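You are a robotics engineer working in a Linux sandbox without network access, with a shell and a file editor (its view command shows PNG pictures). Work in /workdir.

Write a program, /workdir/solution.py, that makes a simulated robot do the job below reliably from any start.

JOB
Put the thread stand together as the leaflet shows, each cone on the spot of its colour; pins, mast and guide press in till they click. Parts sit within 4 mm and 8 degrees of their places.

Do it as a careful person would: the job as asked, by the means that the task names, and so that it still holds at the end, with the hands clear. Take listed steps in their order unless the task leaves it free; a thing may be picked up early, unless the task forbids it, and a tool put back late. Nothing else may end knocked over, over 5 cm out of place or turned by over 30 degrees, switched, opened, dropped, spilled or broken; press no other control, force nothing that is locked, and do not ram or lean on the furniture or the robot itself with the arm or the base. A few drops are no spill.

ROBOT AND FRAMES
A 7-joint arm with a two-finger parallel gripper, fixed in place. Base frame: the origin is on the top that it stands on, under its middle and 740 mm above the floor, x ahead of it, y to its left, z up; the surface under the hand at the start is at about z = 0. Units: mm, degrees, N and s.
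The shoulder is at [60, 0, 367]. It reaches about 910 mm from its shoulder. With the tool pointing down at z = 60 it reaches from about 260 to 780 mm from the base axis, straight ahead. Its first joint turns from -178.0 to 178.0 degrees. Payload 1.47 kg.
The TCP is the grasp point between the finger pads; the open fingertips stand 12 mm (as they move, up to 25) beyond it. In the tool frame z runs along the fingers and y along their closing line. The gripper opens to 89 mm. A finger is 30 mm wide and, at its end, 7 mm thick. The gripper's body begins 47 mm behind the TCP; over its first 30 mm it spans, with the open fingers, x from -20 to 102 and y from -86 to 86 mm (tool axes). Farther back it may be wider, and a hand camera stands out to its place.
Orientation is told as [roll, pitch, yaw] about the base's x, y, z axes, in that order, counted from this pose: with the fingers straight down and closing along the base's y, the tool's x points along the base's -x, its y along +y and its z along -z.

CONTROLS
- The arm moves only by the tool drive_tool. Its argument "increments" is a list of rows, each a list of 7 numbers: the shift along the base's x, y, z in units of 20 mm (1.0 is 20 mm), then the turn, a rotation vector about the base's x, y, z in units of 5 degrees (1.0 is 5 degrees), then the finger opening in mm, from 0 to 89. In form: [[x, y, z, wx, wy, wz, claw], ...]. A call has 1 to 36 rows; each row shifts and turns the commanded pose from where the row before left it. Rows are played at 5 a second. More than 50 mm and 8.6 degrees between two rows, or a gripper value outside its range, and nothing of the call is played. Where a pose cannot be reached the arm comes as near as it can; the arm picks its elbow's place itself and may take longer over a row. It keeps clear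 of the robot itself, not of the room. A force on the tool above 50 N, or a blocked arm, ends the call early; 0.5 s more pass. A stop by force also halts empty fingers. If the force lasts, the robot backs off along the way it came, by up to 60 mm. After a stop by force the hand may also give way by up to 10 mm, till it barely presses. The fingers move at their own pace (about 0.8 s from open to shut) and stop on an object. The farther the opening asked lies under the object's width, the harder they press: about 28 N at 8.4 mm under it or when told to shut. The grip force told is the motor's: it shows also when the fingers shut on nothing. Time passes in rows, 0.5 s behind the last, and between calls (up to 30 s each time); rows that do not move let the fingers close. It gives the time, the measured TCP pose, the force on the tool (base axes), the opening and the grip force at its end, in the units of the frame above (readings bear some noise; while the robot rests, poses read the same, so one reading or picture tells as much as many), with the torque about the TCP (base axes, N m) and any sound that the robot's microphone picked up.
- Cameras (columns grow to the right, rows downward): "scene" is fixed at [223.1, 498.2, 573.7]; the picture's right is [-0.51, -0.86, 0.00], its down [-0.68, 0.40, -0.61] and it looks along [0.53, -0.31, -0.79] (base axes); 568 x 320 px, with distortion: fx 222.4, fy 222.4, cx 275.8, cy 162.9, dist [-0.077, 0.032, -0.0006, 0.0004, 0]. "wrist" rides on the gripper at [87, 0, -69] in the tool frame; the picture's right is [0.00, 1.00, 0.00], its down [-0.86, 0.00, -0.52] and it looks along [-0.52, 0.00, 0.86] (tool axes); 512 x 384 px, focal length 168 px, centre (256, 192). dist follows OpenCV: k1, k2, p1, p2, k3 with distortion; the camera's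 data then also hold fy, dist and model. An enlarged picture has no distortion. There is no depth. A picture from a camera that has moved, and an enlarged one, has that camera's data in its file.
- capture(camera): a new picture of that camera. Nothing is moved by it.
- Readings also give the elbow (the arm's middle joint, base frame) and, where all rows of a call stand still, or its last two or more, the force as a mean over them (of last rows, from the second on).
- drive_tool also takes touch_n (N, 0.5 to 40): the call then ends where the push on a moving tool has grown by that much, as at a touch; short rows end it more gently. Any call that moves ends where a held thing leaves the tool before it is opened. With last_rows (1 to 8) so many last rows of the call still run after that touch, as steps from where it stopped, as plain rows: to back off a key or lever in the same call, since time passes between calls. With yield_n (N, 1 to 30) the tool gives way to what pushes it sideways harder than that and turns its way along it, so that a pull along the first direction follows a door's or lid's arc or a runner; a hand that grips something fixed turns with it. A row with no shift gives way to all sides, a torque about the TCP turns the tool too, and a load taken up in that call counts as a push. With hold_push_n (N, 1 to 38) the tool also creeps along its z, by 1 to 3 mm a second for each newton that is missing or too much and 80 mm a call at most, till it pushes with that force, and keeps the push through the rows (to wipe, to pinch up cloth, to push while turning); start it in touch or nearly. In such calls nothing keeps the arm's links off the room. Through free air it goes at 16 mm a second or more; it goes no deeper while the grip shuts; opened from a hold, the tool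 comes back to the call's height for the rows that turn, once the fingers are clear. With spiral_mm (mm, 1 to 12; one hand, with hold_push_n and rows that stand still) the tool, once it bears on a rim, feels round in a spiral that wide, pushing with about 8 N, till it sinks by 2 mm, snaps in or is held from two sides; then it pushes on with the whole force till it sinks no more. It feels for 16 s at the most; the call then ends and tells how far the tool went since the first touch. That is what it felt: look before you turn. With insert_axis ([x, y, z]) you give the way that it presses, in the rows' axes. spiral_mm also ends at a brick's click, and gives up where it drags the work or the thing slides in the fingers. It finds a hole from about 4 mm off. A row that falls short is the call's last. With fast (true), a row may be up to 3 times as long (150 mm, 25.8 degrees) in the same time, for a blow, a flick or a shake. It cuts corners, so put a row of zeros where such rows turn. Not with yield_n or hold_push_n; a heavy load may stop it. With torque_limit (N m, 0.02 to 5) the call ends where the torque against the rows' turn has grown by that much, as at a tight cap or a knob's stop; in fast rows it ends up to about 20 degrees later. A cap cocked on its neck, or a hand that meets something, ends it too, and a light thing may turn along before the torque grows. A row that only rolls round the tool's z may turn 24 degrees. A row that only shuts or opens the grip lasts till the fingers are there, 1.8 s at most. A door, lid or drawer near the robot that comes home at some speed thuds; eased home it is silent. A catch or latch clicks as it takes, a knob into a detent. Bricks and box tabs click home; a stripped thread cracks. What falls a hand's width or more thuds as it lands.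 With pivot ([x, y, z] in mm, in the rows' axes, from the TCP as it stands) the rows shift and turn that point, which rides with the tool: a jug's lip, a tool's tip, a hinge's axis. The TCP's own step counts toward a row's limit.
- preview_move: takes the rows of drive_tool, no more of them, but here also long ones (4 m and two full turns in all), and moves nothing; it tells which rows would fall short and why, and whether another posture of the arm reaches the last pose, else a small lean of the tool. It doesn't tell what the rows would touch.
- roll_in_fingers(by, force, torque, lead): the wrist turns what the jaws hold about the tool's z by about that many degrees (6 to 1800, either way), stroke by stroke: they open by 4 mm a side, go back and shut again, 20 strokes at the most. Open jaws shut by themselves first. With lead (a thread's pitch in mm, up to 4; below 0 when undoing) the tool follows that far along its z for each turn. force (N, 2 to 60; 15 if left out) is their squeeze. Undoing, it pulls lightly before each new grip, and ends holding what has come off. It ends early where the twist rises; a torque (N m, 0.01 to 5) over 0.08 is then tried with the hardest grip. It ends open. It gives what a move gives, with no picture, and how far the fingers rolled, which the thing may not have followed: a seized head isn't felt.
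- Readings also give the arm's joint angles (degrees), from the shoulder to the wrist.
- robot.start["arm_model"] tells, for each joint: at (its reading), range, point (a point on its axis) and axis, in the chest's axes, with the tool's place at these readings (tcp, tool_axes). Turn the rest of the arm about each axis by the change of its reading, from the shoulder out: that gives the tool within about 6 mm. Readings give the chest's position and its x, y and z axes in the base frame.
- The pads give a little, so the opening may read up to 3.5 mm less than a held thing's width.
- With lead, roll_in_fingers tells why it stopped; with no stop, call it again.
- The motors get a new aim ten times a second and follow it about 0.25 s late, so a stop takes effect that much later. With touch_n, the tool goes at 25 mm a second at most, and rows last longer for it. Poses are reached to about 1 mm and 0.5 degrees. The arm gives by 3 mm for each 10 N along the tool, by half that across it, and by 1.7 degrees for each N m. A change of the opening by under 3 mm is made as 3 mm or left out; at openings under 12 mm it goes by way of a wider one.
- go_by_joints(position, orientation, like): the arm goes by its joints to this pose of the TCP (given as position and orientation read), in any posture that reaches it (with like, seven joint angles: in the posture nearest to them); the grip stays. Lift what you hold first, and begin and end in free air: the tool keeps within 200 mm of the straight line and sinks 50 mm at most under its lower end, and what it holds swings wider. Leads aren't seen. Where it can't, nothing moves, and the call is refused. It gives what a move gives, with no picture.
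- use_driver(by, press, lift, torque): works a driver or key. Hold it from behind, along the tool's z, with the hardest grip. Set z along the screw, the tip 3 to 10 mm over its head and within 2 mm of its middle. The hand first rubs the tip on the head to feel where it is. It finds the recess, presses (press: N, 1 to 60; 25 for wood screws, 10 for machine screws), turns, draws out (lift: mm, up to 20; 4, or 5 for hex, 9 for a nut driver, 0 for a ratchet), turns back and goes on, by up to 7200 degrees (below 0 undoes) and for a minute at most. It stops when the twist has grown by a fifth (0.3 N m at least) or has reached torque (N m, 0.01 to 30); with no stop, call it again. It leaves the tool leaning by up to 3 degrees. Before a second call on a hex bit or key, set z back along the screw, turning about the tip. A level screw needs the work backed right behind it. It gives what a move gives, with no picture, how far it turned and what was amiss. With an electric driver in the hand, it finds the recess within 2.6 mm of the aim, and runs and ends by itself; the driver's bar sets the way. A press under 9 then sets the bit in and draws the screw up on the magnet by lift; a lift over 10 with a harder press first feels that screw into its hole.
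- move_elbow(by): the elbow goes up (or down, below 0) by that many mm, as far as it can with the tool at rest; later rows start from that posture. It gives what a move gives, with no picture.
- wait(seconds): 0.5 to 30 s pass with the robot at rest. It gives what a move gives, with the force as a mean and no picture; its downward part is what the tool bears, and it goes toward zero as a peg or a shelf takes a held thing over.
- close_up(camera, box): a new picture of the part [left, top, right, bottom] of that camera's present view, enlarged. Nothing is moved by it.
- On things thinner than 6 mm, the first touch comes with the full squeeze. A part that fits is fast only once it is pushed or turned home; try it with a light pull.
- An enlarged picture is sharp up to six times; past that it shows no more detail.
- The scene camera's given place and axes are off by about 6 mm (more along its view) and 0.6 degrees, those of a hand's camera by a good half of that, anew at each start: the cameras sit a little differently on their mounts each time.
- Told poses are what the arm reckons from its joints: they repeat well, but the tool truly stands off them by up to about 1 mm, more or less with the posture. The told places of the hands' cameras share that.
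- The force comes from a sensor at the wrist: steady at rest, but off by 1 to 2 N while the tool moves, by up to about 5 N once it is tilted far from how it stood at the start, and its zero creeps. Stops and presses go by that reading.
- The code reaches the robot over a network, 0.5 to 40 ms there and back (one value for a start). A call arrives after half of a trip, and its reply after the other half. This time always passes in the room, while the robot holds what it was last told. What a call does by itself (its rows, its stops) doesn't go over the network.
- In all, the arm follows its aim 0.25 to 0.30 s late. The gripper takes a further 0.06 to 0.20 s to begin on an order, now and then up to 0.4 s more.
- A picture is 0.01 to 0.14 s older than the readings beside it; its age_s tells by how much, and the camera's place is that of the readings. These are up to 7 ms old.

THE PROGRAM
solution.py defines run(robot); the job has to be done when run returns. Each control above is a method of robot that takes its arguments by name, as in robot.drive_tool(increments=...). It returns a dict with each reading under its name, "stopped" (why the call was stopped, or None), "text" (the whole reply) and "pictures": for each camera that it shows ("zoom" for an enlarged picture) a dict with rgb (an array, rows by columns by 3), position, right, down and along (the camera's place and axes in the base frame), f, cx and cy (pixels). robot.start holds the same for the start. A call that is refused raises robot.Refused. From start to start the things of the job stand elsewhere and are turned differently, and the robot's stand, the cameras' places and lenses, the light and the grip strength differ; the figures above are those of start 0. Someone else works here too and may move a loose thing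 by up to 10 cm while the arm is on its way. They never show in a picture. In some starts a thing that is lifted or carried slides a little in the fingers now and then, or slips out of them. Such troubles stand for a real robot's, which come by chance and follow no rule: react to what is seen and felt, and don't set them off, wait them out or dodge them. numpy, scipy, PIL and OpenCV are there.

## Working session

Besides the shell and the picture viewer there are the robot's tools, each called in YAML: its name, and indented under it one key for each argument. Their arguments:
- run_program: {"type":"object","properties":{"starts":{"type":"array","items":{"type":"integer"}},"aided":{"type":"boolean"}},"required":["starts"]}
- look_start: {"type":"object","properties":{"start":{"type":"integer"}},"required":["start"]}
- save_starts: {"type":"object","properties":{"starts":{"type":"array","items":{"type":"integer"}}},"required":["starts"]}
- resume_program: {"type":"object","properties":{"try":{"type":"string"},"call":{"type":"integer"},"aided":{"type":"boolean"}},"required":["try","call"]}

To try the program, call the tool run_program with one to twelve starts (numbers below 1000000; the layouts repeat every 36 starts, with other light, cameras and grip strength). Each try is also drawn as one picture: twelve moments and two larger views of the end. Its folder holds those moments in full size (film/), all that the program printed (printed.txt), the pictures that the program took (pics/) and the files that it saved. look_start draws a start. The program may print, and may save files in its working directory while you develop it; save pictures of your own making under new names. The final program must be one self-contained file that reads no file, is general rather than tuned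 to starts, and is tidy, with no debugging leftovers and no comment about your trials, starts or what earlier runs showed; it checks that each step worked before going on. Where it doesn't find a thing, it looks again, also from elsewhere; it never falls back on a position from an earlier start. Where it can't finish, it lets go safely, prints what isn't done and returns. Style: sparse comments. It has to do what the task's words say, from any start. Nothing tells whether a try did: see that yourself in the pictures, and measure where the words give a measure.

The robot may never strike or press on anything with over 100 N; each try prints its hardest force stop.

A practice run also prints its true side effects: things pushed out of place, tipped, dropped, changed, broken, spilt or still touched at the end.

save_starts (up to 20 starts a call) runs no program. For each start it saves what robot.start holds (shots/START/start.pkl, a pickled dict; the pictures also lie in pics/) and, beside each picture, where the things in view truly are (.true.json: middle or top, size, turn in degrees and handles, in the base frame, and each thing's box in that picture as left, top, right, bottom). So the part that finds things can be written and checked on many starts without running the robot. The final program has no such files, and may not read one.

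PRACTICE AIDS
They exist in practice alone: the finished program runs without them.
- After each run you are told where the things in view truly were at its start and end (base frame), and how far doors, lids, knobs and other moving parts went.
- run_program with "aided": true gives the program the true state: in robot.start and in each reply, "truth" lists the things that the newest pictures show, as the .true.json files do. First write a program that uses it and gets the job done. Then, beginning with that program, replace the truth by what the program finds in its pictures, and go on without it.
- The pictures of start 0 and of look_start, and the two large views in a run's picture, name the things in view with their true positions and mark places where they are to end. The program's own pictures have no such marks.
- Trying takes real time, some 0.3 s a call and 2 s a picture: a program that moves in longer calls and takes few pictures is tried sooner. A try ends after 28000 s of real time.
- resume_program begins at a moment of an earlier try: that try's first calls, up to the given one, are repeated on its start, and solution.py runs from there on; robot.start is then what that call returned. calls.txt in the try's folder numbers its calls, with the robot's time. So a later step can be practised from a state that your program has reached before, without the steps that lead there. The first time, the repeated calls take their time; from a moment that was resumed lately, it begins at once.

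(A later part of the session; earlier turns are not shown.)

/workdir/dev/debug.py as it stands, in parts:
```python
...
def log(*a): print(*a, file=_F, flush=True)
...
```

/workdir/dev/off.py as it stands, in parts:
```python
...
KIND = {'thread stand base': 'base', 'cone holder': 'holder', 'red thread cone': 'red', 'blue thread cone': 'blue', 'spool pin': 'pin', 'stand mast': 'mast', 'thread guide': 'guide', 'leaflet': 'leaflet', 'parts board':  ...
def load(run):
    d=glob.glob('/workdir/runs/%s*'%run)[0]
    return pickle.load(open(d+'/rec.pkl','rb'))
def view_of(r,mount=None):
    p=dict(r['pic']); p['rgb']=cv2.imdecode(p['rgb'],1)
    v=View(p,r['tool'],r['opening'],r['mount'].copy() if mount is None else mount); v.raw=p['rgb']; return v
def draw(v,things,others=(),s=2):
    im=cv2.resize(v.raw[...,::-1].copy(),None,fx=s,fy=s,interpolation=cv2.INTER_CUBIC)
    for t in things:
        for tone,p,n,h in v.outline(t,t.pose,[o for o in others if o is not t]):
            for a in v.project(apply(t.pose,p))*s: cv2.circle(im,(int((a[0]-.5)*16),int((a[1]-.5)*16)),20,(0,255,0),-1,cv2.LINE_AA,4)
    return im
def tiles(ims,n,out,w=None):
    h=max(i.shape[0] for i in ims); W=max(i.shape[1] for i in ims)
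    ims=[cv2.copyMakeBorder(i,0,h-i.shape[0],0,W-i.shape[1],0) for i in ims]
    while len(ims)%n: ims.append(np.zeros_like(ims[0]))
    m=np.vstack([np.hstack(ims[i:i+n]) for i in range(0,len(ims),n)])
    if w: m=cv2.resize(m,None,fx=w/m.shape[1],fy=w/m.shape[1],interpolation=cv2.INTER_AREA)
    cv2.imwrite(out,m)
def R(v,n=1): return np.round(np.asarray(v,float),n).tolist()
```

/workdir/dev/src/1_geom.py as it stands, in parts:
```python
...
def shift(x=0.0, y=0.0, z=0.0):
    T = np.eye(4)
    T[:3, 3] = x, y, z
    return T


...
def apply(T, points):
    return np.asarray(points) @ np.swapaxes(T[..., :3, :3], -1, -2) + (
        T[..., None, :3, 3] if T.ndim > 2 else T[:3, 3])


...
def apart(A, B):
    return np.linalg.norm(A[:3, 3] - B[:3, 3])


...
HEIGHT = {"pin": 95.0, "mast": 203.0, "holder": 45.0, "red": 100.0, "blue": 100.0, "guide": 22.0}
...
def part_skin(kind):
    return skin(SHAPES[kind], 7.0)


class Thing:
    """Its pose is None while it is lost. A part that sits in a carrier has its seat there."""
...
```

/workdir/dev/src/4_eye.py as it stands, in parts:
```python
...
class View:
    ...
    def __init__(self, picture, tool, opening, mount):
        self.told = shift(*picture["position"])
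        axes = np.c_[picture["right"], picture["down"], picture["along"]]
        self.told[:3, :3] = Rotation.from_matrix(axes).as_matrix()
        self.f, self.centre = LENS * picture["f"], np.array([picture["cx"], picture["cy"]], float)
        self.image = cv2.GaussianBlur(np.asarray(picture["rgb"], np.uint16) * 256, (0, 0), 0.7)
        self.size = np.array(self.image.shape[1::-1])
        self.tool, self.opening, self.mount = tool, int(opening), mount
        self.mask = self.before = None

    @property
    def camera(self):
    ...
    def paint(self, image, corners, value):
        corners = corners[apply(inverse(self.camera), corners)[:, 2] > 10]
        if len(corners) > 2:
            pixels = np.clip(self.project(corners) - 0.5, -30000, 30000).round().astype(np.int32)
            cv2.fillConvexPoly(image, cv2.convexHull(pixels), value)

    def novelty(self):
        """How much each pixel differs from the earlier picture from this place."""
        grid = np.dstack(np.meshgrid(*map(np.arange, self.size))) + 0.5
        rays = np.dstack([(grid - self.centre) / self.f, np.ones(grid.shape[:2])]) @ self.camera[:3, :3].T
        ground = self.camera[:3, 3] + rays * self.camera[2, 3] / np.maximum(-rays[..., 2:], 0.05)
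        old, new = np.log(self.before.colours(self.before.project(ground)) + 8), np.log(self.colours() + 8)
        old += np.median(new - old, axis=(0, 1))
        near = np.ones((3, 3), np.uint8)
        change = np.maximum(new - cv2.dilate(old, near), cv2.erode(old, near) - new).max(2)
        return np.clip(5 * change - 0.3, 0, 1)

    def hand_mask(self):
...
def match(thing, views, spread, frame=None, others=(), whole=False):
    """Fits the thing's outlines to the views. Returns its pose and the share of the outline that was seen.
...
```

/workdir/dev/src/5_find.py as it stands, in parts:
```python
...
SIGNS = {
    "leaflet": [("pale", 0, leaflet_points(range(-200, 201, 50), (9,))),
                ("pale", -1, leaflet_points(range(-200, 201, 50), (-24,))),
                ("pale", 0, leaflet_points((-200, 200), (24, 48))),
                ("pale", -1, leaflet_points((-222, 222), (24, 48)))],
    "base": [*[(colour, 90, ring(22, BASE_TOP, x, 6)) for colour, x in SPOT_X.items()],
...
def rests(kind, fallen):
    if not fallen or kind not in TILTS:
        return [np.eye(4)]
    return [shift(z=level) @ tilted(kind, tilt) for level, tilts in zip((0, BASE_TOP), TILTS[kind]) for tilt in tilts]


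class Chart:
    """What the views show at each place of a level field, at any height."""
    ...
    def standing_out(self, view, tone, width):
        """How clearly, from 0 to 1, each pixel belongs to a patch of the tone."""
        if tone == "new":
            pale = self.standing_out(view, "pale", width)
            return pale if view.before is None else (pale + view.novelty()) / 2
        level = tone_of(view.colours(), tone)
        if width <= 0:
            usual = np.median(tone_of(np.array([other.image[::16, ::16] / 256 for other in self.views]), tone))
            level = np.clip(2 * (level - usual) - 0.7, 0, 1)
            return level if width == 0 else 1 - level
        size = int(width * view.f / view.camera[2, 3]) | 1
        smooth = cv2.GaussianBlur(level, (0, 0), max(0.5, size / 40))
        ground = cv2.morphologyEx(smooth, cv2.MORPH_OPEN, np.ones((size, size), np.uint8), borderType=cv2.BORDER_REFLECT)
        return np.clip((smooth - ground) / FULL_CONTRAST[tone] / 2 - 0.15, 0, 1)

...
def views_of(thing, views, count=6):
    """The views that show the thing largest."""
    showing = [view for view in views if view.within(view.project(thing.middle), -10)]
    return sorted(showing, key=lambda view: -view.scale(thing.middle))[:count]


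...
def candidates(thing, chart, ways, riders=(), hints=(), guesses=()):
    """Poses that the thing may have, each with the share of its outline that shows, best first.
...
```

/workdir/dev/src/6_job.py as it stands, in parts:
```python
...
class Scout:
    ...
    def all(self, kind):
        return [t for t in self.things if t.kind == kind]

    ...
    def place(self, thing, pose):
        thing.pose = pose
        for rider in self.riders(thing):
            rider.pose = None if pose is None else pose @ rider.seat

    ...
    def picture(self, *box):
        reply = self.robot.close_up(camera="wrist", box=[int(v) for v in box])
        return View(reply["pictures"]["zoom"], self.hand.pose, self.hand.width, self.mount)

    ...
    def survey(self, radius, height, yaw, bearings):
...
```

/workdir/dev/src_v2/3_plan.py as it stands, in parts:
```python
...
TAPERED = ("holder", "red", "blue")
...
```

View /workdir/dev/a.png

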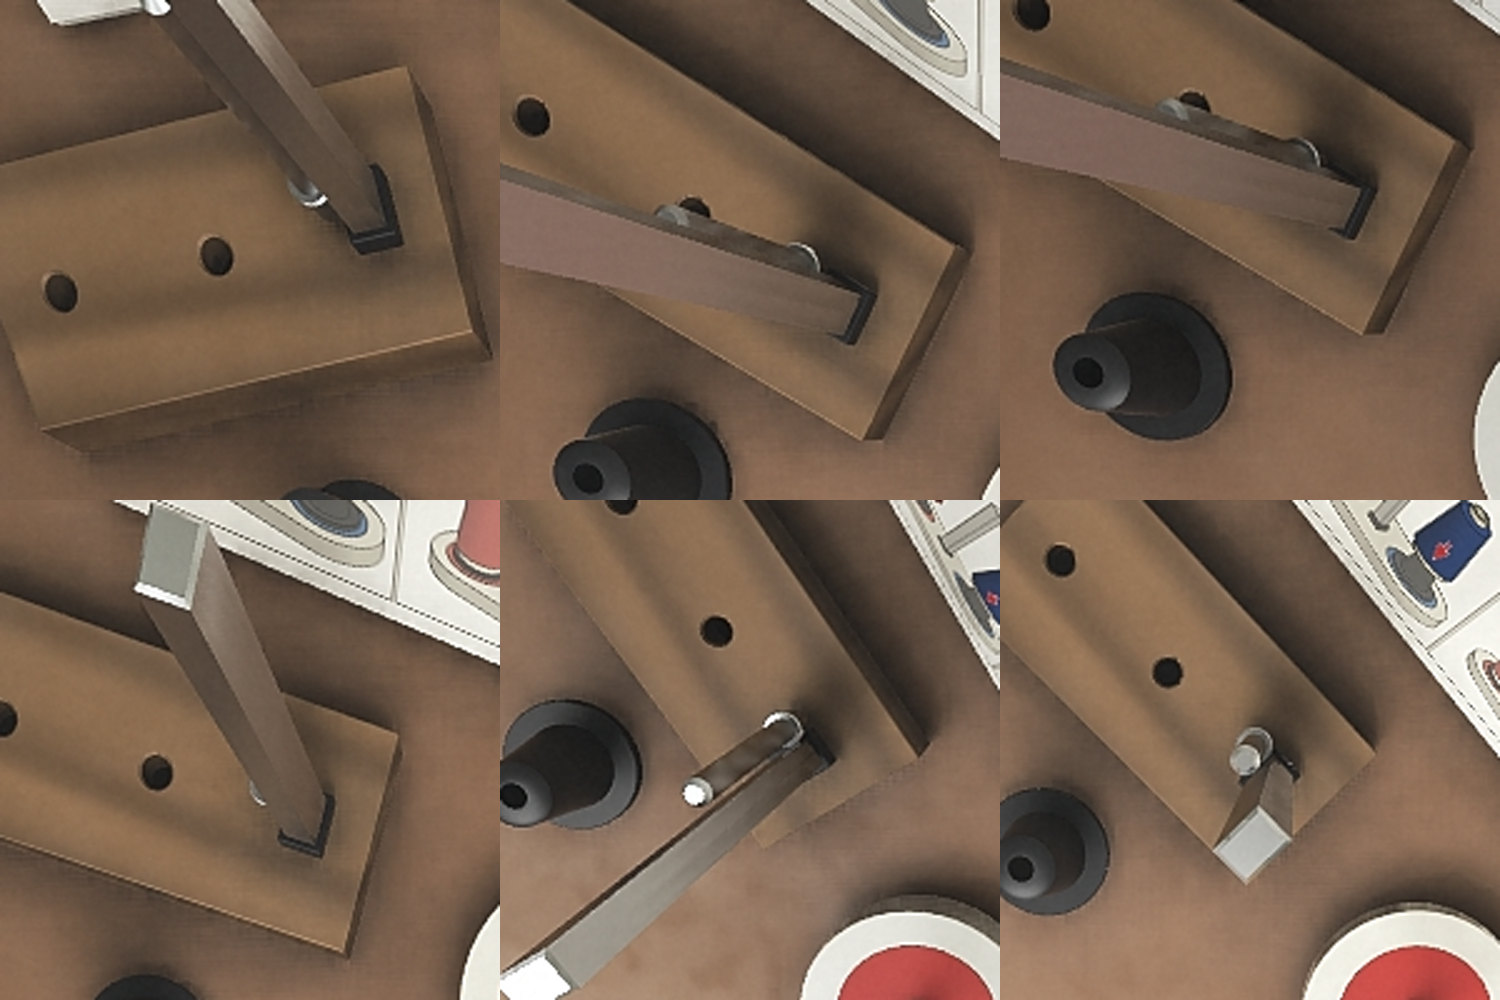

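```bash
cd /workdir; export OMP_NUM_THREADS=1 OPENBLAS_NUM_THREADS=1; grep -n -E '^(>|!|<)' runs/017_start27/log.txt | tail -12; python3 -c "
exec(open('/workdir/dev/off.py').read())
print(len(load('017_start27')))"; python3 dev/t10.py 017_start27:pin:69-104 017_start27:pin:69-136
```

```text
160:> install pin call 193
161:> take pin call 193
163:> plan pin call 194
164:< plan 66 130 -10 6.0 True
178:!  install Lost pin
179:> forget pin call 212
180:> survey 340 380 90 call 212
192:> identify pin call 236
215:> survey 340 380 90 call 236
233:> identify pin call 283
256:> survey 470 340 90 call 283
273:> identify pin call 335
133
017_start27 pin 69 10s
   0.26 err [-46.9, 2.8, 6.6] axis [0.0, 0.03, -1.0] xz -0.0 tilt 0
   0.24 err [-33.6, 22.2, -1.0] axis [0.36, 0.5, -0.79] xz 0.6 tilt 0
   0.23 err [31.5, -152.4, 0.1] axis [-0.72, -0.11, 0.69] xz -0.7 tilt 0Traceback (most recent call last):
  File "/workdir/dev/t10.py", line 29, in <module>
    run,kind,r,*close=a.split(':'); lo,hi=map(int,r.split('-')); case(run,kind,list(range(lo,hi+1)),bool(close),show)
                                                                 ~~~~^^^^^^^^^^^^^^^^^^^^^^^^^^^^^^^^^^^^^^^^^^^^^^^^
  File "/workdir/dev/t10.py", line 5, in case
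    rec=load(run); mount=rec[ids[-1]]['mount']; views=[view_of(rec[i],mount) for i in ids]
                         ~~~^^^^^^^^^
IndexError: list index out of range
```

```bash
cd /workdir; export OMP_NUM_THREADS=1 OPENBLAS_NUM_THREADS=1; cat > dev/t11.py <<'E'
exec(open('/workdir/dev/off.py').read())
# chart pictures for a lost part: run kind lo hi
run,kind,lo,hi=sys.argv[1],sys.argv[2],int(sys.argv[3]),int(sys.argv[4])
rec=load(run); ids=list(range(lo,hi+1)); mount=rec[hi]['mount']; views=[view_of(rec[i],mount) for i in ids]
first=[view_of(r,mount) for r in rec[:36]]
for v in views:
    f=min(first,key=lambda f:np.linalg.norm(f.told-v.told)+np.linalg.norm((f.told-v.told)[:3,:3])*300+np.linalg.norm(f.centre-v.centre))
    if apart(f.told,v.told)<5: v.before=f
known=[Thing(a,b) for a,b in rec[lo]['things'] if b is not None]
chart=Chart(views,known)
peaks=sorted((p for way in rests(kind,True) for p in chart.peaks(SIGNS[kind],way,4)),key=lambda p:-p[0])
for s,p in peaks[:14]: print('%.2f'%s,R(Thing(kind,p).middle,0),R(p[:3,2],2))
xy=np.array([float(a) for a in sys.argv[5:8]]); th=Thing(kind,shift(*xy)@shift(z=-HEIGHT[kind]/2))
ims=[]
for v in views_of(th,views,4):
    pic=chart.picture(v,*SIGNS[kind][0][:2],True)
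    ims+= [v.raw[...,::-1].copy(), np.dstack([255-pic[...,1],pic[...,0],pic[...,0]])]
tiles(ims,4,'dev/a.png',1700)
E
python3 dev/t11.py 017_start27 pin 69 104 384 40 70
```

```text
0.42 [294.0, 205.0, 39.0] [-0.55, 0.33, 0.77]
0.42 [384.0, 43.0, 69.0] [0.0, 0.0, 1.0]
0.41 [285.0, 211.0, 46.0] [-0.32, 0.13, 0.94]
0.41 [411.0, -74.0, 67.0] [0.0, -0.34, 0.94]
0.41 [288.0, 211.0, 27.0] [-0.55, 0.67, 0.5]
0.40 [282.0, 214.0, 57.0] [-0.5, 0.5, 0.71]
0.40 [279.0, 211.0, 48.0] [0.0, 0.0, 1.0]
0.39 [306.0, 205.0, 67.0] [0.34, 0.0, 0.94]
0.39 [411.0, -80.0, 69.0] [0.0, 0.0, 1.0]
0.39 [300.0, 214.0, 15.0] [0.0, -0.98, 0.21]
0.39 [387.0, 46.0, 67.0] [0.24, 0.24, 0.94]
0.38 [297.0, 217.0, 7.0] [0.28, 0.96, -0.03]
0.38 [492.0, -233.0, 67.0] [-0.24, 0.24, 0.94]
0.38 [318.0, 202.0, 48.0] [0.0, 0.0, 1.0]
```

View /workdir/dev/a.png

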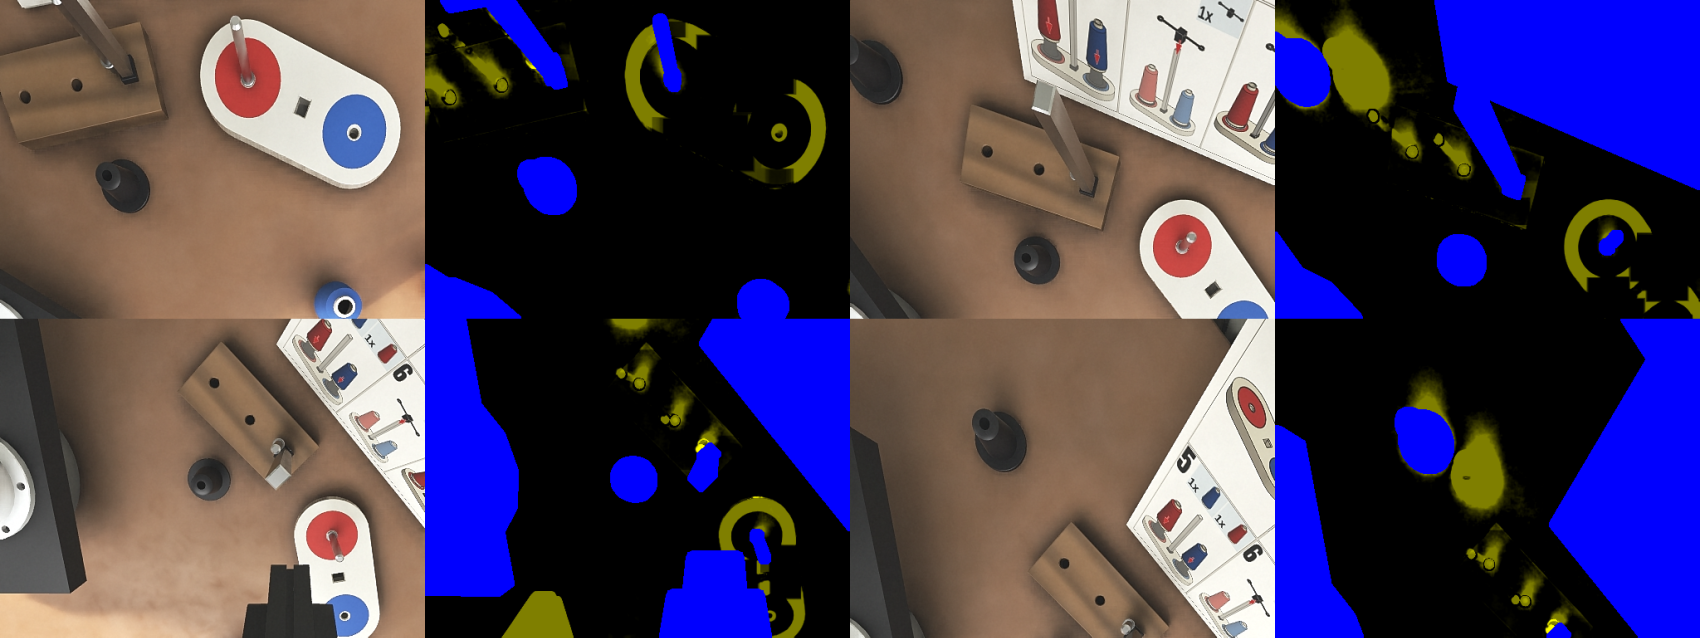

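```bash
cd /workdir; export OMP_NUM_THREADS=1 OPENBLAS_NUM_THREADS=1; cat > dev/t12.py <<'E'
exec(open('/workdir/dev/off.py').read())
import re,time
def cases(kinds):
    for d in sorted(glob.glob('/workdir/runs/01[3-9]*')+glob.glob('/workdir/runs/0[2-9]*')):
        if not os.path.exists(d+'/rec.pkl'): continue
        L=open(d+'/log.txt').read().split('\n'); seen_install=False; lo=None; done=False
        for l in L:
            if l.startswith('> install'): seen_install=True; lo=None; done=False
            m=re.match(r'> survey.* call (\d+)',l)
            if m and lo is None: lo=int(m[1])
            m=re.match(r'> identify (\w+) call (\d+)',l)
            if m and seen_install and m[1] in kinds and lo is not None and not done:
                done=True; yield os.path.basename(d),m[1],lo,int(m[2])
def setup(run,kind,lo,hi):
    rec=load(run); ids=[i for i,r in enumerate(rec) if lo<r['n']<=hi]; mount=rec[ids[-1]]['mount']; views=[view_of(rec[i],mount) for i in ids]
    n0=next(i for i,r in enumerate(rec) if all(p is not None for k,p in r['things']))
    first=[view_of(r,mount) for r in rec[:n0]]
    layout=[Thing(a,b) for a,b in rec[n0]['things']]
    for v in views:
        f=min(first,key=lambda f:np.linalg.norm(f.told-v.told)+np.linalg.norm((f.told-v.told)[:3,:3])*300+np.linalg.norm(f.centre-v.centre))
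        if apart(f.told,v.told)<5: v.before=f; f.things=layout
    c=[c for i in ids for c in rec[i]['calls'] if c['kind']==kind and tuple(c['spread'])!=(2,2,0,0,0,2)]
    known=[Thing(a,b) for a,b in (c[0]['others'] if c else rec[ids[0]]['things']) if b is not None]
    hints=[x['start'] for x in c if x['spread'][0]==1.5]
    tr=[t for r in rec[ids[0]:ids[-1]+1] for t in r['truth'] if KIND.get(t['name'])==kind]
    tr=[t for t in tr if not any(k.kind==kind and np.linalg.norm(k.middle-t['centre'])<8 for k in known)]
    return rec,ids,views,known,hints,tr
if __name__=='__main__':
  for case in cases(sys.argv[1].split(',')):
    if len(sys.argv)>2 and not any(a in case[0] for a in sys.argv[2:]): continue
    rec,ids,views,known,hints,tr=setup(*case); kind=case[1]
    if not tr: print(case,'not in view'); continue
    t=tr[-1]; chart=Chart(views,known); t0=time.time()
    peaks=sorted((p for way in rests(kind,True) for p in chart.peaks(SIGNS[kind],way,4)),key=lambda p:-p[0])
    e=np.array([np.linalg.norm((Thing(kind,p).middle-t['centre'])[:2]) for s,p in peaks]); sc=np.array([s for s,p in peaks])
    res=candidates(Thing(kind),chart,rests(kind,True),hints=hints)
    print(*case[:2],ids[0],len(ids),'true',t['centre'],t['tilt'],'| peak true %.2f false %.2f |'%(sc[e<25].max(initial=0),sc[e>60].max(initial=0)),' '.join('%.2f:%.0f'%(s,np.linalg.norm(Thing(kind,p).middle-t['centre'])) for s,p in res[:4]),'%.0fs'%(time.time()-t0),flush=True)
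E
python3 dev/t12.py pin,mast
```

```text
014_start6 pin 51 16 true [323.0, 65.0, 56.0] 4 | peak true 0.51 false 0.39 | 0.64:1 0.53:3 0.53:3 0.58:4 8s
014_start8 mast 62 12 true [313.0, 181.0, 110.0] 14 | peak true 0.46 false 0.47 | 0.60:1 0.33:259 0.19:40 0.18:40 15s
015_start16 mast 69 12 true [386.0, -2.0, 110.0] 0 | peak true 0.38 false 0.51 | 0.64:1 0.22:175 0.17:150 0.18:82 14s
015_start21 mast 69 12 true [377.0, -117.0, 110.0] 0 | peak true 0.47 false 0.52 | 0.57:1 0.43:3 0.21:8 0.19:22 13s
016_start26 pin 42 12 true [490.0, -184.0, 6.0] 91 | peak true 0.77 false 0.40 | 0.38:2 0.38:7 0.36:2 0.35:18 9s
016_start28 pin 42 12 true [261.0, 359.0, 28.0] 92 | peak true 0.71 false 0.38 | 0.53:1 0.50:2 0.50:50 0.39:44 7s
016_start28 pin 68 12 true [428.0, 189.0, 26.0] 94 | peak true 0.66 false 0.40 | 0.43:2 0.41:2 0.38:2 0.36:1 8s
017_start24 mast 82 12 true [55.0, -362.0, 21.0] 98 | peak true 0.76 false 0.62 | 0.75:0 0.73:1 0.53:4 0.50:8 17s
017_start24 mast 116 12 true [98.0, -233.0, 30.0] 91 | peak true 0.65 false 0.68 | 0.71:1 0.46:1 0.28:98 0.28:98 15s
017_start24 mast 133 12 true [98.0, -233.0, 30.0] 91 | peak true 0.65 false 0.68 | 0.72:1 0.47:1 0.19:111 0.19:68 17s
017_start24 mast 193 12 true [98.0, -233.0, 30.0] 91 | peak true 0.65 false 0.68 | 0.64:1 0.43:1 0.38:119 0.29:119 18s
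017_start26 mast 64 12 true [358.0, -156.0, 25.0] 81 | peak true 0.68 false 0.64 | 0.74:7 0.74:1 0.52:2 0.48:15 15s
017_start27 pin 69 12 true [384.0, 40.0, 70.0] 0 | peak true 0.45 false 0.43 | 0.66:1 0.39:2 0.30:8 0.28:126 9s
```

```bash
cd /workdir; export OMP_NUM_THREADS=1 OPENBLAS_NUM_THREADS=1; python3 - <<'E'
p='dev/src/4_eye.py'; s=open(p).read()
s=s.replace("""        self.mask = self.before = None
""","""        self.mask = self.before = None
        self.things = []
""")
s=s.replace('''        """How much each pixel differs from the earlier picture from this place."""
''','''        """How much each pixel differs from the earlier picture from this place, but for where parts stood then."""
''')
s=s.replace("""        return np.clip(5 * change - 0.3, 0, 1)
""","""        for thing in self.before.things:
            if thing.kind in HEIGHT:
                self.paint(change, apply(thing.pose, part_skin(thing.kind)), 0)
        return np.clip(5 * change - 0.3, 0, 1)
""")
open(p,'w').write(s)
p='dev/src/5_find.py'; s=open(p).read()
s=s.replace("""return pale if view.before is None else (pale + view.novelty()) / 2""","""return pale if view.before is None else 0.15 * pale + view.novelty() * (0.5 + 0.35 * pale)""")
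open(p,'w').write(s)
E
python3 dev/t12.py pin,mast
```

```text
014_start6 pin 51 16 true [323.0, 65.0, 56.0] 4 | peak true 0.48 false 0.37 | 0.64:1 0.53:3 0.53:3 0.58:4 9s
014_start8 mast 62 12 true [313.0, 181.0, 110.0] 14 | peak true 0.42 false 0.43 | 0.60:1 0.33:259 0.20:28 0.18:38 15s
015_start16 mast 69 12 true [386.0, -2.0, 110.0] 0 | peak true 0.40 false 0.45 | 0.64:1 0.21:42 0.19:36 0.16:18 14s
015_start21 mast 69 12 true [377.0, -117.0, 110.0] 0 | peak true 0.46 false 0.49 | 0.57:1 0.43:3 0.23:30 0.21:8 14s
016_start26 pin 42 12 true [490.0, -184.0, 6.0] 91 | peak true 0.76 false 0.38 | 0.38:2 0.38:7 0.36:2 0.35:18 9s
016_start28 pin 42 12 true [261.0, 359.0, 28.0] 92 | peak true 0.70 false 0.34 | 0.53:1 0.50:2 0.50:50 0.39:44 6s
016_start28 pin 68 12 true [428.0, 189.0, 26.0] 94 | peak true 0.65 false 0.35 | 0.41:2 0.36:1 0.31:49 0.35:36 7s
017_start24 mast 82 12 true [55.0, -362.0, 21.0] 98 | peak true 0.76 false 0.57 | 0.75:0 0.73:1 0.53:4 0.50:8 17s
017_start24 mast 116 12 true [98.0, -233.0, 30.0] 91 | peak true 0.63 false 0.68 | 0.71:1 0.46:1 0.28:98 0.28:98 15s
017_start24 mast 133 12 true [98.0, -233.0, 30.0] 91 | peak true 0.64 false 0.68 | 0.72:1 0.47:1 0.19:111 0.20:99 16s
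017_start24 mast 193 12 true [98.0, -233.0, 30.0] 91 | peak true 0.63 false 0.68 | 0.64:1 0.43:1 0.38:119 0.29:119 16s
017_start26 mast 64 12 true [358.0, -156.0, 25.0] 81 | peak true 0.67 false 0.64 | 0.74:7 0.74:1 0.52:2 0.48:15 15s
017_start27 pin 69 12 true [384.0, 40.0, 70.0] 0 | peak true 0.44 false 0.33 | 0.66:1 0.59:23 0.45:23 0.39:2 8s
```

```bash
cd /workdir; export OMP_NUM_THREADS=1 OPENBLAS_NUM_THREADS=1; python3 - <<'E'
import glob,re,os,json
for d in sorted(glob.glob('runs/01[1-9]*')):
    if not os.path.exists(d+'/log.txt'): continue
    L=open(d+'/log.txt').read().split('\n'); kind=None; out=[]; got=False
    for l in L:
        m=re.match(r'> take (\w+)',l)
        if m: kind=m[1]; got=False; t0=None
        if l.startswith('> put'): input_=True
        if 'left the tool' in l: out.append(kind+':OUT')
        m=re.match(r' fit v\d+ n1 (\w+) seen ([\d.]+) at .* moved \[(.*?)\] \[(.*?)\] err \[(.*?)\]',l)
        if l.startswith('> put'): got='arm'
        if m and got=='arm' and m[1]==kind:
            got=False; mv=json.loads('['+m[3]+']'); er=json.loads('['+m[5]+']')
            if abs(mv[2]-er[2])>2.5: out.append('%s:%.0f'%(kind,mv[2]-er[2]))
    print(os.path.basename(d),' '.join(out))
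E
```

```text
011_start10 
011_start11 
011_start12 
011_start13 
011_start33 pin:OUT
011_start7 
011_start8 pin:OUT
011_start9 mast:OUT
012_start13 
012_start14 
013_start13 
013_start14 
014_start33 pin:-8 red:OUT
014_start6 
014_start8 mast:OUT guide:-8
014_start9 guide:-4
015_start15 
015_start16 
015_start17 
015_start18 
015_start19 
015_start20 
015_start21 red:-3
015_start22 holder:OUT blue:OUT
016_start15 pin:-23 red:-4
016_start23 
016_start24 
016_start25 
016_start26 pin:OUT
016_start27 
016_start28 pin:OUT pin:3 mast:-11
016_start29 
016_start30 pin:-11 red:OUT guide:-4
016_start31 
016_start32 
016_start34 
017_start23 guide:-3
017_start24 mast:-29 mast:-30 mast:-29 mast:-29 mast:-29 mast:-29 mast:OUT mast:OUT
017_start25 blue:-20
017_start26 mast:OUT mast:-3 mast:-4
017_start27 pin:OUT
017_start29 holder:OUT
```

```bash
cd /workdir; export OMP_NUM_THREADS=1 OPENBLAS_NUM_THREADS=1; cat > dev/t13.py <<'E'
exec(open('/workdir/dev/off.py').read())
# multi-start in-hand fits on recorded views
import collections
S=collections.defaultdict(list)
for run in sys.argv[1:]:
  for d in sorted(glob.glob('/workdir/runs/%s*'%run)):
    if not os.path.exists(d+'/rec.pkl'): continue
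    rec=pickle.load(open(d+'/rec.pkl','rb'))
    for vi,r in enumerate(rec):
        for c in r['calls'][:1]:
            sp=tuple(c['spread'])
            if sp[2]!=7: continue
            k=c['kind']
            if k in TAPERED: sp=sp[:3]+(0.8,)+sp[4:]
            views=[view_of(r)]; others=[Thing(a,b) for a,b in c['others']]
            fits=[match(Thing(k,c['start']@shift(z=-s)),views,sp,c['frame'],others) for s in (0,14,28)]
            tr=[t for t in r['truth'] if KIND.get(t['name'])==k]
            if not tr: continue
            e=[min([Thing(k,p).middle-t['centre'] for t in tr],key=np.linalg.norm) for p,s in fits]
            i=int(np.argmax([s-0.05*j for j,(p,s) in enumerate(fits)]))
            good=[np.linalg.norm(x)<3.5 for x in e]
            S[k].append((fits[i][1],np.linalg.norm(e[i][:2]),abs(e[i][2]),max([s for (p,s),g in zip(fits,good) if not g],default=0)))
            if not good[i] or i: print(d[-11:],vi,k,'pick',i,' | '.join('%.2f %s'%(s,R(x,0)) for (p,s),x in zip(fits,e)))
for k,v in S.items():
    v=np.array(v); print(k,len(v),'seen',R(np.percentile(v[:,0],(0,10,50)),2),'xy max %.1f z max %.1f'%(v[:,1].max(),v[:,2].max()),'false seen',R(np.percentile(v[:,3],(50,90,100)),2))
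E
(python3 dev/t13.py 014 016 > /tmp/a.txt &  python3 dev/t13.py 015 017 > /tmp/b.txt; wait); cut -c1-170 /tmp/a.txt /tmp/b.txt | awk 'NR<=70'
```

```text
014_start33 84 holder pick 1 0.77 [-1.0, 0.0, 1.0] | 0.86 [-1.0, 0.0, 1.0] | 0.86 [-1.0, 0.0, 1.0]
014_start33 86 holder pick 1 0.74 [-1.0, 1.0, 0.0] | 0.85 [-1.0, 1.0, 0.0] | 0.87 [-1.0, 1.0, 0.0]
/014_start8 92 holder pick 1 0.68 [-0.0, 0.0, 0.0] | 0.75 [-0.0, 0.0, 0.0] | 0.16 [0.0, -0.0, -5.0]
/014_start8 102 holder pick 1 0.53 [-1.0, 1.0, 0.0] | 0.59 [-1.0, 1.0, 0.0] | 0.06 [-0.0, 0.0, -33.0]
/014_start9 86 holder pick 1 0.69 [-0.0, -0.0, 0.0] | 0.82 [-1.0, -0.0, 0.0] | 0.70 [-1.0, 0.0, 0.0]
016_start15 44 pin pick 1 0.60 [1.0, 1.0, 4.0] | 0.90 [1.0, 1.0, 1.0] | 0.88 [0.0, 1.0, 1.0]
016_start15 46 pin pick 2 0.70 [1.0, -0.0, 1.0] | 0.70 [0.0, -0.0, 1.0] | 0.87 [-0.0, -0.0, 1.0]
016_start15 76 holder pick 1 0.67 [1.0, 0.0, 0.0] | 0.73 [1.0, 1.0, 0.0] | 0.74 [1.0, 1.0, 0.0]
016_start15 84 holder pick 1 0.64 [-1.0, 1.0, 1.0] | 0.75 [-1.0, 1.0, 1.0] | 0.11 [0.0, 1.0, -53.0]
016_start15 86 holder pick 1 0.64 [-1.0, 0.0, 1.0] | 0.71 [-1.0, 0.0, 1.0] | 0.06 [-1.0, 0.0, -20.0]
016_start28 64 pin pick 0 0.60 [4.0, -2.0, -5.0] | 0.55 [4.0, -2.0, -5.0] | 0.58 [-1.0, 2.0, -7.0]
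016_start28 65 pin pick 0 0.60 [4.0, -3.0, -3.0] | 0.60 [5.0, -4.0, -2.0] | 0.55 [-2.0, 3.0, -7.0]
016_start30 74 holder pick 2 0.65 [1.0, 1.0, 0.0] | 0.66 [1.0, 1.0, 0.0] | 0.75 [1.0, 1.0, 0.0]
pin 31 seen [0.53, 0.6, 0.72] xy max 5.4 z max 4.8 false seen [0.37, 0.6, 0.61]
mast 14 seen [0.82, 0.83, 0.94] xy max 1.7 z max 1.0 false seen [0.21, 0.54, 0.71]
holder 29 seen [0.59, 0.7, 0.76] xy max 2.6 z max 1.0 false seen [0.02, 0.11, 0.16]
red 14 seen [0.87, 0.89, 0.95] xy max 1.1 z max 1.0 false seen [0.0, 0.17, 0.18]
blue 14 seen [0.82, 0.87, 0.93] xy max 1.3 z max 0.7 false seen [0.12, 0.17, 0.21]
guide 14 seen [0.42, 0.5, 0.65] xy max 1.9 z max 1.8 false seen [0.31, 0.44, 0.52]
015_start17 56 pin pick 1 0.73 [-1.0, 0.0, 0.0] | 0.81 [-1.0, -0.0, 0.0] | 0.05 [-1.0, 1.0, -28.0]
015_start17 84 holder pick 1 0.65 [-1.0, 1.0, -0.0] | 0.77 [-1.0, 1.0, -0.0] | 0.04 [-1.0, 1.0, -30.0]
015_start17 86 holder pick 1 0.66 [-1.0, 0.0, 0.0] | 0.76 [-1.0, 0.0, -0.0] | 0.02 [-0.0, 1.0, -34.0]
015_start18 94 red pick 1 0.85 [-1.0, 1.0, 0.0] | 0.96 [-1.0, 1.0, 0.0] | 0.17 [1.0, 2.0, -16.0]
015_start20 74 holder pick 1 0.71 [-1.0, 0.0, 0.0] | 0.81 [-2.0, -0.0, 0.0] | 0.02 [-1.0, -0.0, -23.0]
015_start20 76 holder pick 2 0.71 [-2.0, 0.0, 0.0] | 0.70 [-2.0, 0.0, 0.0] | 0.82 [-2.0, 1.0, 0.0]
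015_start21 101 holder pick 1 0.78 [-1.0, 1.0, 0.0] | 0.85 [-1.0, 1.0, 0.0] | 0.01 [-1.0, 1.0, -20.0]
015_start22 46 pin pick 1 0.62 [1.0, 1.0, 1.0] | 0.76 [-0.0, 1.0, 1.0] | 0.03 [1.0, 1.0, -32.0]
015_start22 111 red pick 1 0.84 [0.0, 0.0, 0.0] | 0.90 [1.0, 1.0, 0.0] | 0.19 [1.0, -0.0, -18.0]
017_start23 74 holder pick 1 0.57 [-0.0, -1.0, 0.0] | 0.68 [0.0, -1.0, 0.0] | 0.69 [0.0, -2.0, 0.0]
017_start23 76 holder pick 1 0.60 [0.0, 0.0, -0.0] | 0.66 [0.0, -0.0, -0.0] | 0.68 [-1.0, 0.0, -0.0]
017_start23 84 holder pick 1 0.64 [0.0, -0.0, 0.0] | 0.75 [-0.0, -1.0, 0.0] | 0.01 [0.0, -1.0, -14.0]
017_start24 64 mast pick 1 0.72 [-0.0, -2.0, 16.0] | 0.87 [-0.0, -0.0, -0.0] | 0.87 [-0.0, -0.0, -0.0]
017_start24 67 mast pick 1 0.74 [-1.0, -1.0, 17.0] | 0.85 [-1.0, 1.0, 0.0] | 0.86 [-1.0, 1.0, 0.0]
017_start24 70 mast pick 2 0.71 [-0.0, -1.0, 11.0] | 0.73 [-0.0, -2.0, 11.0] | 0.84 [-0.0, 1.0, -3.0]
017_start24 73 mast pick 0 0.81 [-0.0, -2.0, 11.0] | 0.81 [-0.0, -2.0, 11.0] | 0.83 [-0.0, 1.0, -3.0]
017_start24 76 mast pick 0 0.80 [-0.0, -2.0, 11.0] | 0.80 [-0.0, -2.0, 11.0] | 0.83 [-0.0, 1.0, -3.0]
017_start24 78 mast pick 1 0.66 [0.0, -2.0, 19.0] | 0.86 [0.0, 1.0, -1.0] | 0.86 [0.0, 1.0, -1.0]
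017_start24 81 mast pick 2 0.47 [-0.0, 3.0, 11.0] | 0.76 [-0.0, -1.0, 11.0] | 0.84 [-0.0, 1.0, -2.0]
017_start26 84 mast pick 0 0.05 [0.0, 0.0, -4.0] | 0.00 [0.0, 0.0, -14.0] | 0.00 [0.0, 0.0, -27.0]
017_start26 93 mast pick 1 0.00 [0.0, -0.0, 0.0] | 0.15 [0.0, -0.0, -14.0] | 0.00 [0.0, -0.0, -28.0]
017_start26 96 mast pick 0 0.10 [0.0, 0.0, -5.0] | 0.00 [0.0, 0.0, -13.0] | 0.00 [-0.0, 0.0, -27.0]
017_start26 98 mast pick 2 0.05 [-0.0, 0.0, -0.0] | 0.00 [-0.0, 0.0, -13.0] | 0.15 [-0.0, 0.0, -28.0]
017_start26 116 mast pick 1 0.00 [-0.0, 0.0, 0.0] | 0.10 [-0.0, 0.0, -14.0] | 0.00 [-0.0, 0.0, -28.0]
017_start26 122 mast pick 2 0.05 [-0.0, -0.0, 1.0] | 0.00 [-0.0, -0.0, -12.0] | 0.15 [-0.0, -1.0, -27.0]
017_start26 123 mast pick 0 0.05 [0.0, -1.0, 4.0] | 0.05 [0.0, -1.0, -14.0] | 0.00 [0.0, -1.0, -25.0]
017_start26 125 mast pick 0 0.05 [-0.0, 0.0, 4.0] | 0.00 [-0.0, 0.0, -11.0] | 0.00 [-0.0, 0.0, -25.0]
017_start26 127 mast pick 0 0.05 [0.0, 0.0, 5.0] | 0.00 [0.0, 0.0, -11.0] | 0.00 [0.0, 0.0, -25.0]
017_start26 134 mast pick 2 0.05 [-0.0, -1.0, 2.0] | 0.10 [-0.0, -1.0, -11.0] | 0.20 [-0.0, -1.0, -24.0]
017_start26 135 mast pick 1 0.05 [-0.0, -0.0, 4.0] | 0.20 [-0.0, -0.0, -12.0] | 0.00 [-0.0, -0.0, -26.0]
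017_start26 136 mast pick 1 0.00 [-0.0, -0.0, 3.0] | 0.10 [-0.0, -0.0, -11.0] | 0.00 [-0.0, -0.0, -25.0]
017_start26 137 mast pick 0 0.05 [0.0, 0.0, 5.0] | 0.05 [0.0, 0.0, -11.0] | 0.00 [0.0, 0.0, -25.0]
017_start26 138 mast pick 0 0.05 [0.0, 0.0, 4.0] | 0.00 [0.0, 0.0, -11.0] | 0.00 [0.0, 0.0, -25.0]
017_start26 140 mast pick 0 0.05 [0.0, -0.0, 5.0] | 0.05 [0.0, -0.0, -11.0] | 0.00 [0.0, -0.0, -25.0]
017_start26 147 mast pick 0 0.05 [0.0, 0.0, 4.0] | 0.00 [0.0, 0.0, -11.0] | 0.00 [0.0, 0.0, -25.0]
017_start26 150 mast pick 1 0.02 [-0.0, 0.0, 2.0] | 0.25 [-0.0, 0.0, -12.0] | 0.00 [-0.0, 0.0, -26.0]
017_start26 156 mast pick 1 0.00 [0.0, -0.0, -5.0] | 0.05 [0.0, -0.0, -13.0] | 0.00 [0.0, -0.0, -26.0]
017_start26 160 mast pick 1 0.00 [-0.0, -0.0, 2.0] | 0.20 [0.0, -0.0, -12.0] | 0.00 [0.0, -0.0, -26.0]
017_start26 162 mast pick 1 0.00 [-0.0, -0.0, 3.0] | 0.20 [-0.0, -0.0, -11.0] | 0.00 [-0.0, -0.0, -25.0]
017_start26 163 mast pick 1 0.00 [0.0, 0.0, 2.0] | 0.10 [0.0, 0.0, -12.0] | 0.00 [0.0, 0.0, -26.0]
017_start26 171 mast pick 1 0.00 [-0.0, 0.0, 3.0] | 0.15 [0.0, 0.0, -11.0] | 0.00 [0.0, -0.0, -25.0]
017_start26 172 mast pick 0 0.05 [-0.0, 0.0, 4.0] | 0.00 [-0.0, 0.0, -12.0] | 0.00 [-0.0, 0.0, -25.0]
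017_start26 174 mast pick 1 0.00 [0.0, 0.0, 2.0] | 0.10 [0.0, 0.0, -12.0] | 0.00 [0.0, 0.0, -26.0]
017_start26 175 mast pick 1 0.00 [-0.0, -0.0, 2.0] | 0.20 [0.0, -0.0, -12.0] | 0.00 [0.0, -0.0, -26.0]
017_start26 176 mast pick 0 0.08 [-0.0, -0.0, 5.0] | 0.00 [-0.0, -0.0, -11.0] | 0.00 [-0.0, -0.0, -25.0]
017_start26 177 mast pick 0 0.05 [0.0, 0.0, 5.0] | 0.10 [0.0, 0.0, -12.0] | 0.00 [0.0, 0.0, -26.0]
017_start26 183 mast pick 1 0.00 [0.0, 0.0, 2.0] | 0.15 [0.0, -0.0, -12.0] | 0.00 [0.0, 0.0, -26.0]
017_start26 184 mast pick 1 0.02 [0.0, 0.0, 2.0] | 0.10 [0.0, 0.0, -14.0] | 0.00 [0.0, 0.0, -26.0]
017_start26 188 mast pick 0 0.05 [0.0, -0.0, 4.0] | 0.00 [0.0, -0.0, -12.0] | 0.00 [0.0, 0.0, -26.0]
017_start26 195 mast pick 0 0.05 [-1.0, -1.0, 6.0] | 0.10 [-1.0, -1.0, -10.0] | 0.00 [-1.0, -1.0, -23.0]
017_start26 196 mast pick 0 0.00 [-1.0, -0.0, 4.0] | 0.00 [-1.0, -0.0, -11.0] | 0.00 [-0.0, 0.0, -24.0]
```

```bash
cd /workdir; export OMP_NUM_THREADS=1 OPENBLAS_NUM_THREADS=1; grep -n -E '^(>|!|<| fit)|thud|left the' runs/017_start26/log.txt | sed -n '/thud/,$p' | grep -v 'n[2-6] mast' | cut -c1-170 | sed -n 1,45p; python3 - <<'E'
exec(open('/workdir/dev/off.py').read())
rec=load('017_start26'); ims=[]
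for i in (80,81,82,83,84,92,93,96):
    v=view_of(rec[i]); c=rec[i]['calls']
    ims.append(draw(v,[Thing(c[0]['kind'],c[0]['start'])] if c else [],(),1))
tiles(ims,4,'dev/a.png',1600)
E
```

```text
263:   #286 drive 18 [409.5, -109.9, 270.9] F [0.1, -0.3, -0.1] w 0.0 22.6 heard: thud stopped in row 12: the held thing left the tool; the commanded pose is
264:!  install Lost mast
265:> forget mast call 286
266:> survey 340 380 90 call 286
279:> identify mast call 310
292:> examine mast call 310
309:> install mast call 325
310:> take mast call 325
312:> plan mast call 326
313:< plan 80 180 -50 27.0 True
322: fit v80 n1 mast seen 0.44 at [359.4, -155.7, 25.2] tilt 82 moved [3.7, -0.2, 0.0] [0.0, 0.0, -0.3] err [1.4, 0.3, 0.2] tilt 81 dyaw -82.9
335:> put call 351
336: fit v83 n1 base seen 0.94 at [354.7, -233.0, 21.2] tilt 0 moved [-0.4, -0.3, 0.0] [0.0, 0.0, -0.1] err [-0.3, 0.0, 10.2] tilt 0 dyaw -0.1
337: fit v84 n1 mast seen 0.05 at [355.3, -232.9, 159.8] tilt 0 moved [0.3, 0.1, -2.7] [0.0, -0.2, -0.0] err [0.3, 0.1, -2.2] tilt 1 dyaw -89.8
339: fit v85 n1 base seen 0.84 at [354.8, -232.9, 21.2] tilt 0 moved [0.2, 0.1, 0.0] [0.0, 0.0, 0.1] err [-0.2, 0.1, 10.2] tilt 0 dyaw -0.1
340: fit v86 n1 mast seen 0.00 at [354.8, -232.7, 130.6] tilt 0 moved [-0.0, -0.0, -0.0] [-0.0, 0.0, -0.0] err [-0.2, -0.7, 0.6] tilt 1 dyaw 89.7
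345:> lower mast 8.7 call 364
346:> push 11.29418654292046 9 call 364
356:< push 5.0
357:< lower False
359: fit v87 n1 mast seen 0.00 at [355.4, -233.0, 126.8] tilt 0 moved [0.0, -0.0, -0.0] [-0.0, -0.0, 0.0] err [-0.6, 0.0, 0.8] tilt 1 dyaw 89.7
363:> lower mast 8.7 call 380
364:> push 11.478461584871969 9 call 380
375:< push 4.800000000000011
376:< lower False
378: fit v88 n1 mast seen 0.02 at [355.5, -232.6, 126.3] tilt 0 moved [0.0, -0.0, -0.5] [-0.0, -0.0, -0.0] err [-0.5, 0.4, 0.3] tilt 1 dyaw -89.9
380:> lower mast 8.7 call 395
381:> push 10.813571712441192 9 call 395
390:< push 3.700000000000003
391:< lower False
393: fit v89 n1 mast seen 0.00 at [355.3, -232.8, 126.7] tilt 0 moved [-0.0, -0.0, -0.1] [-0.0, 0.0, -0.0] err [0.3, 0.2, 0.7] tilt 1 dyaw -89.9
395:> lower mast 8.7 call 408
396:> push 10.884913663789494 9 call 408
406:< push 3.799999999999997
407:< lower False
409: fit v90 n1 mast seen 0.02 at [355.2, -232.4, 125.9] tilt 0 moved [0.0, -0.0, -0.5] [-0.0, -0.0, -0.0] err [0.2, -0.4, -0.1] tilt 1 dyaw -89.9
411:> lower mast 8.7 call 422
412:> push 10.548978800577547 9 call 422
422:< push 3.799999999999997
423:< lower False
425: fit v91 n1 mast seen 0.00 at [355.7, -232.7, 126.4] tilt 0 moved [-0.0, -0.0, -0.0] [-0.0, 0.0, 0.0] err [-0.3, 0.3, 0.4] tilt 1 dyaw 89.6
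429:> lower mast 8.7 call 438
430:> push 10.284605767225134 9 call 438
439:< push 3.0
440:< lower False
```

View /workdir/dev/a.png

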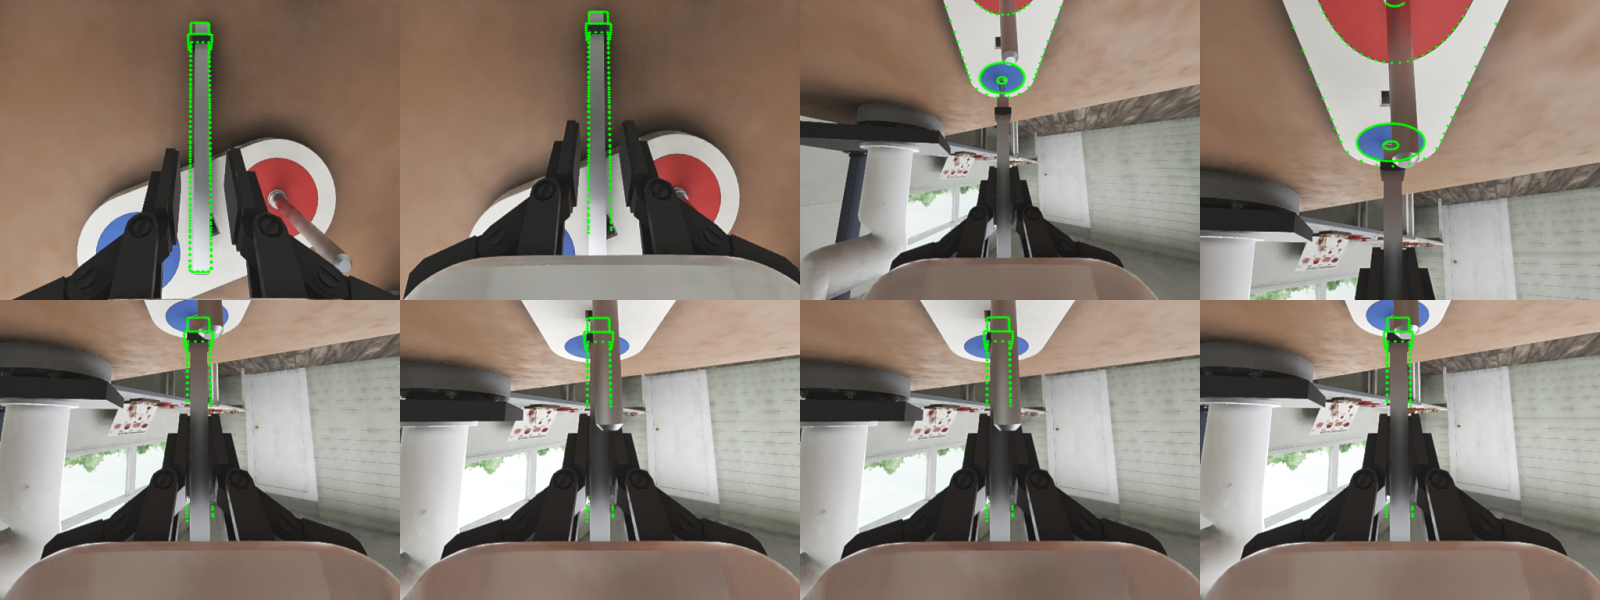

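```bash
cd /workdir; python3 - <<'E'
import glob,re,os,collections
W=collections.defaultdict(list)
for d in sorted(glob.glob('runs/01[3-9]*')):
    if not os.path.exists(d+'/log.txt'): continue
    kind=None
    for l in open(d+'/log.txt'):
        m=re.match(r'> take (\w+)',l)
        if m: kind=m[1]; got=False
        m=re.match(r'< plan (\S+) (\S+) (\S+)',l)
        if m: spin=int(m[2])%180; lean=int(m[3])
        m=re.search(r' w ([\d.]+) ([\d.]+)',l)
        if m and kind and not got and float(m[2])>10: got=True; W[kind,spin if kind=='mast' else 0].append(float(m[1]))
for k,v in sorted(W.items()): print(k,len(v),min(v),max(v),sorted(v) if k[0]=='mast' else '')
E
```

```text
('blue', 0) 19 43.2 44.5 
('guide', 0) 19 0.0 26.1 
('holder', 0) 38 31.3 34.0 
('mast', 0) 4 12.0 16.0 [12.0, 12.1, 16.0, 16.0]
('mast', 90) 19 11.9 12.1 [11.9, 11.9, 11.9, 11.9, 11.9, 11.9, 12.0, 12.0, 12.0, 12.0, 12.0, 12.0, 12.0, 12.0, 12.1, 12.1, 12.1, 12.1, 12.1]
('pin', 0) 45 9.5 10.1 
('red', 0) 20 43.2 44.6 
```

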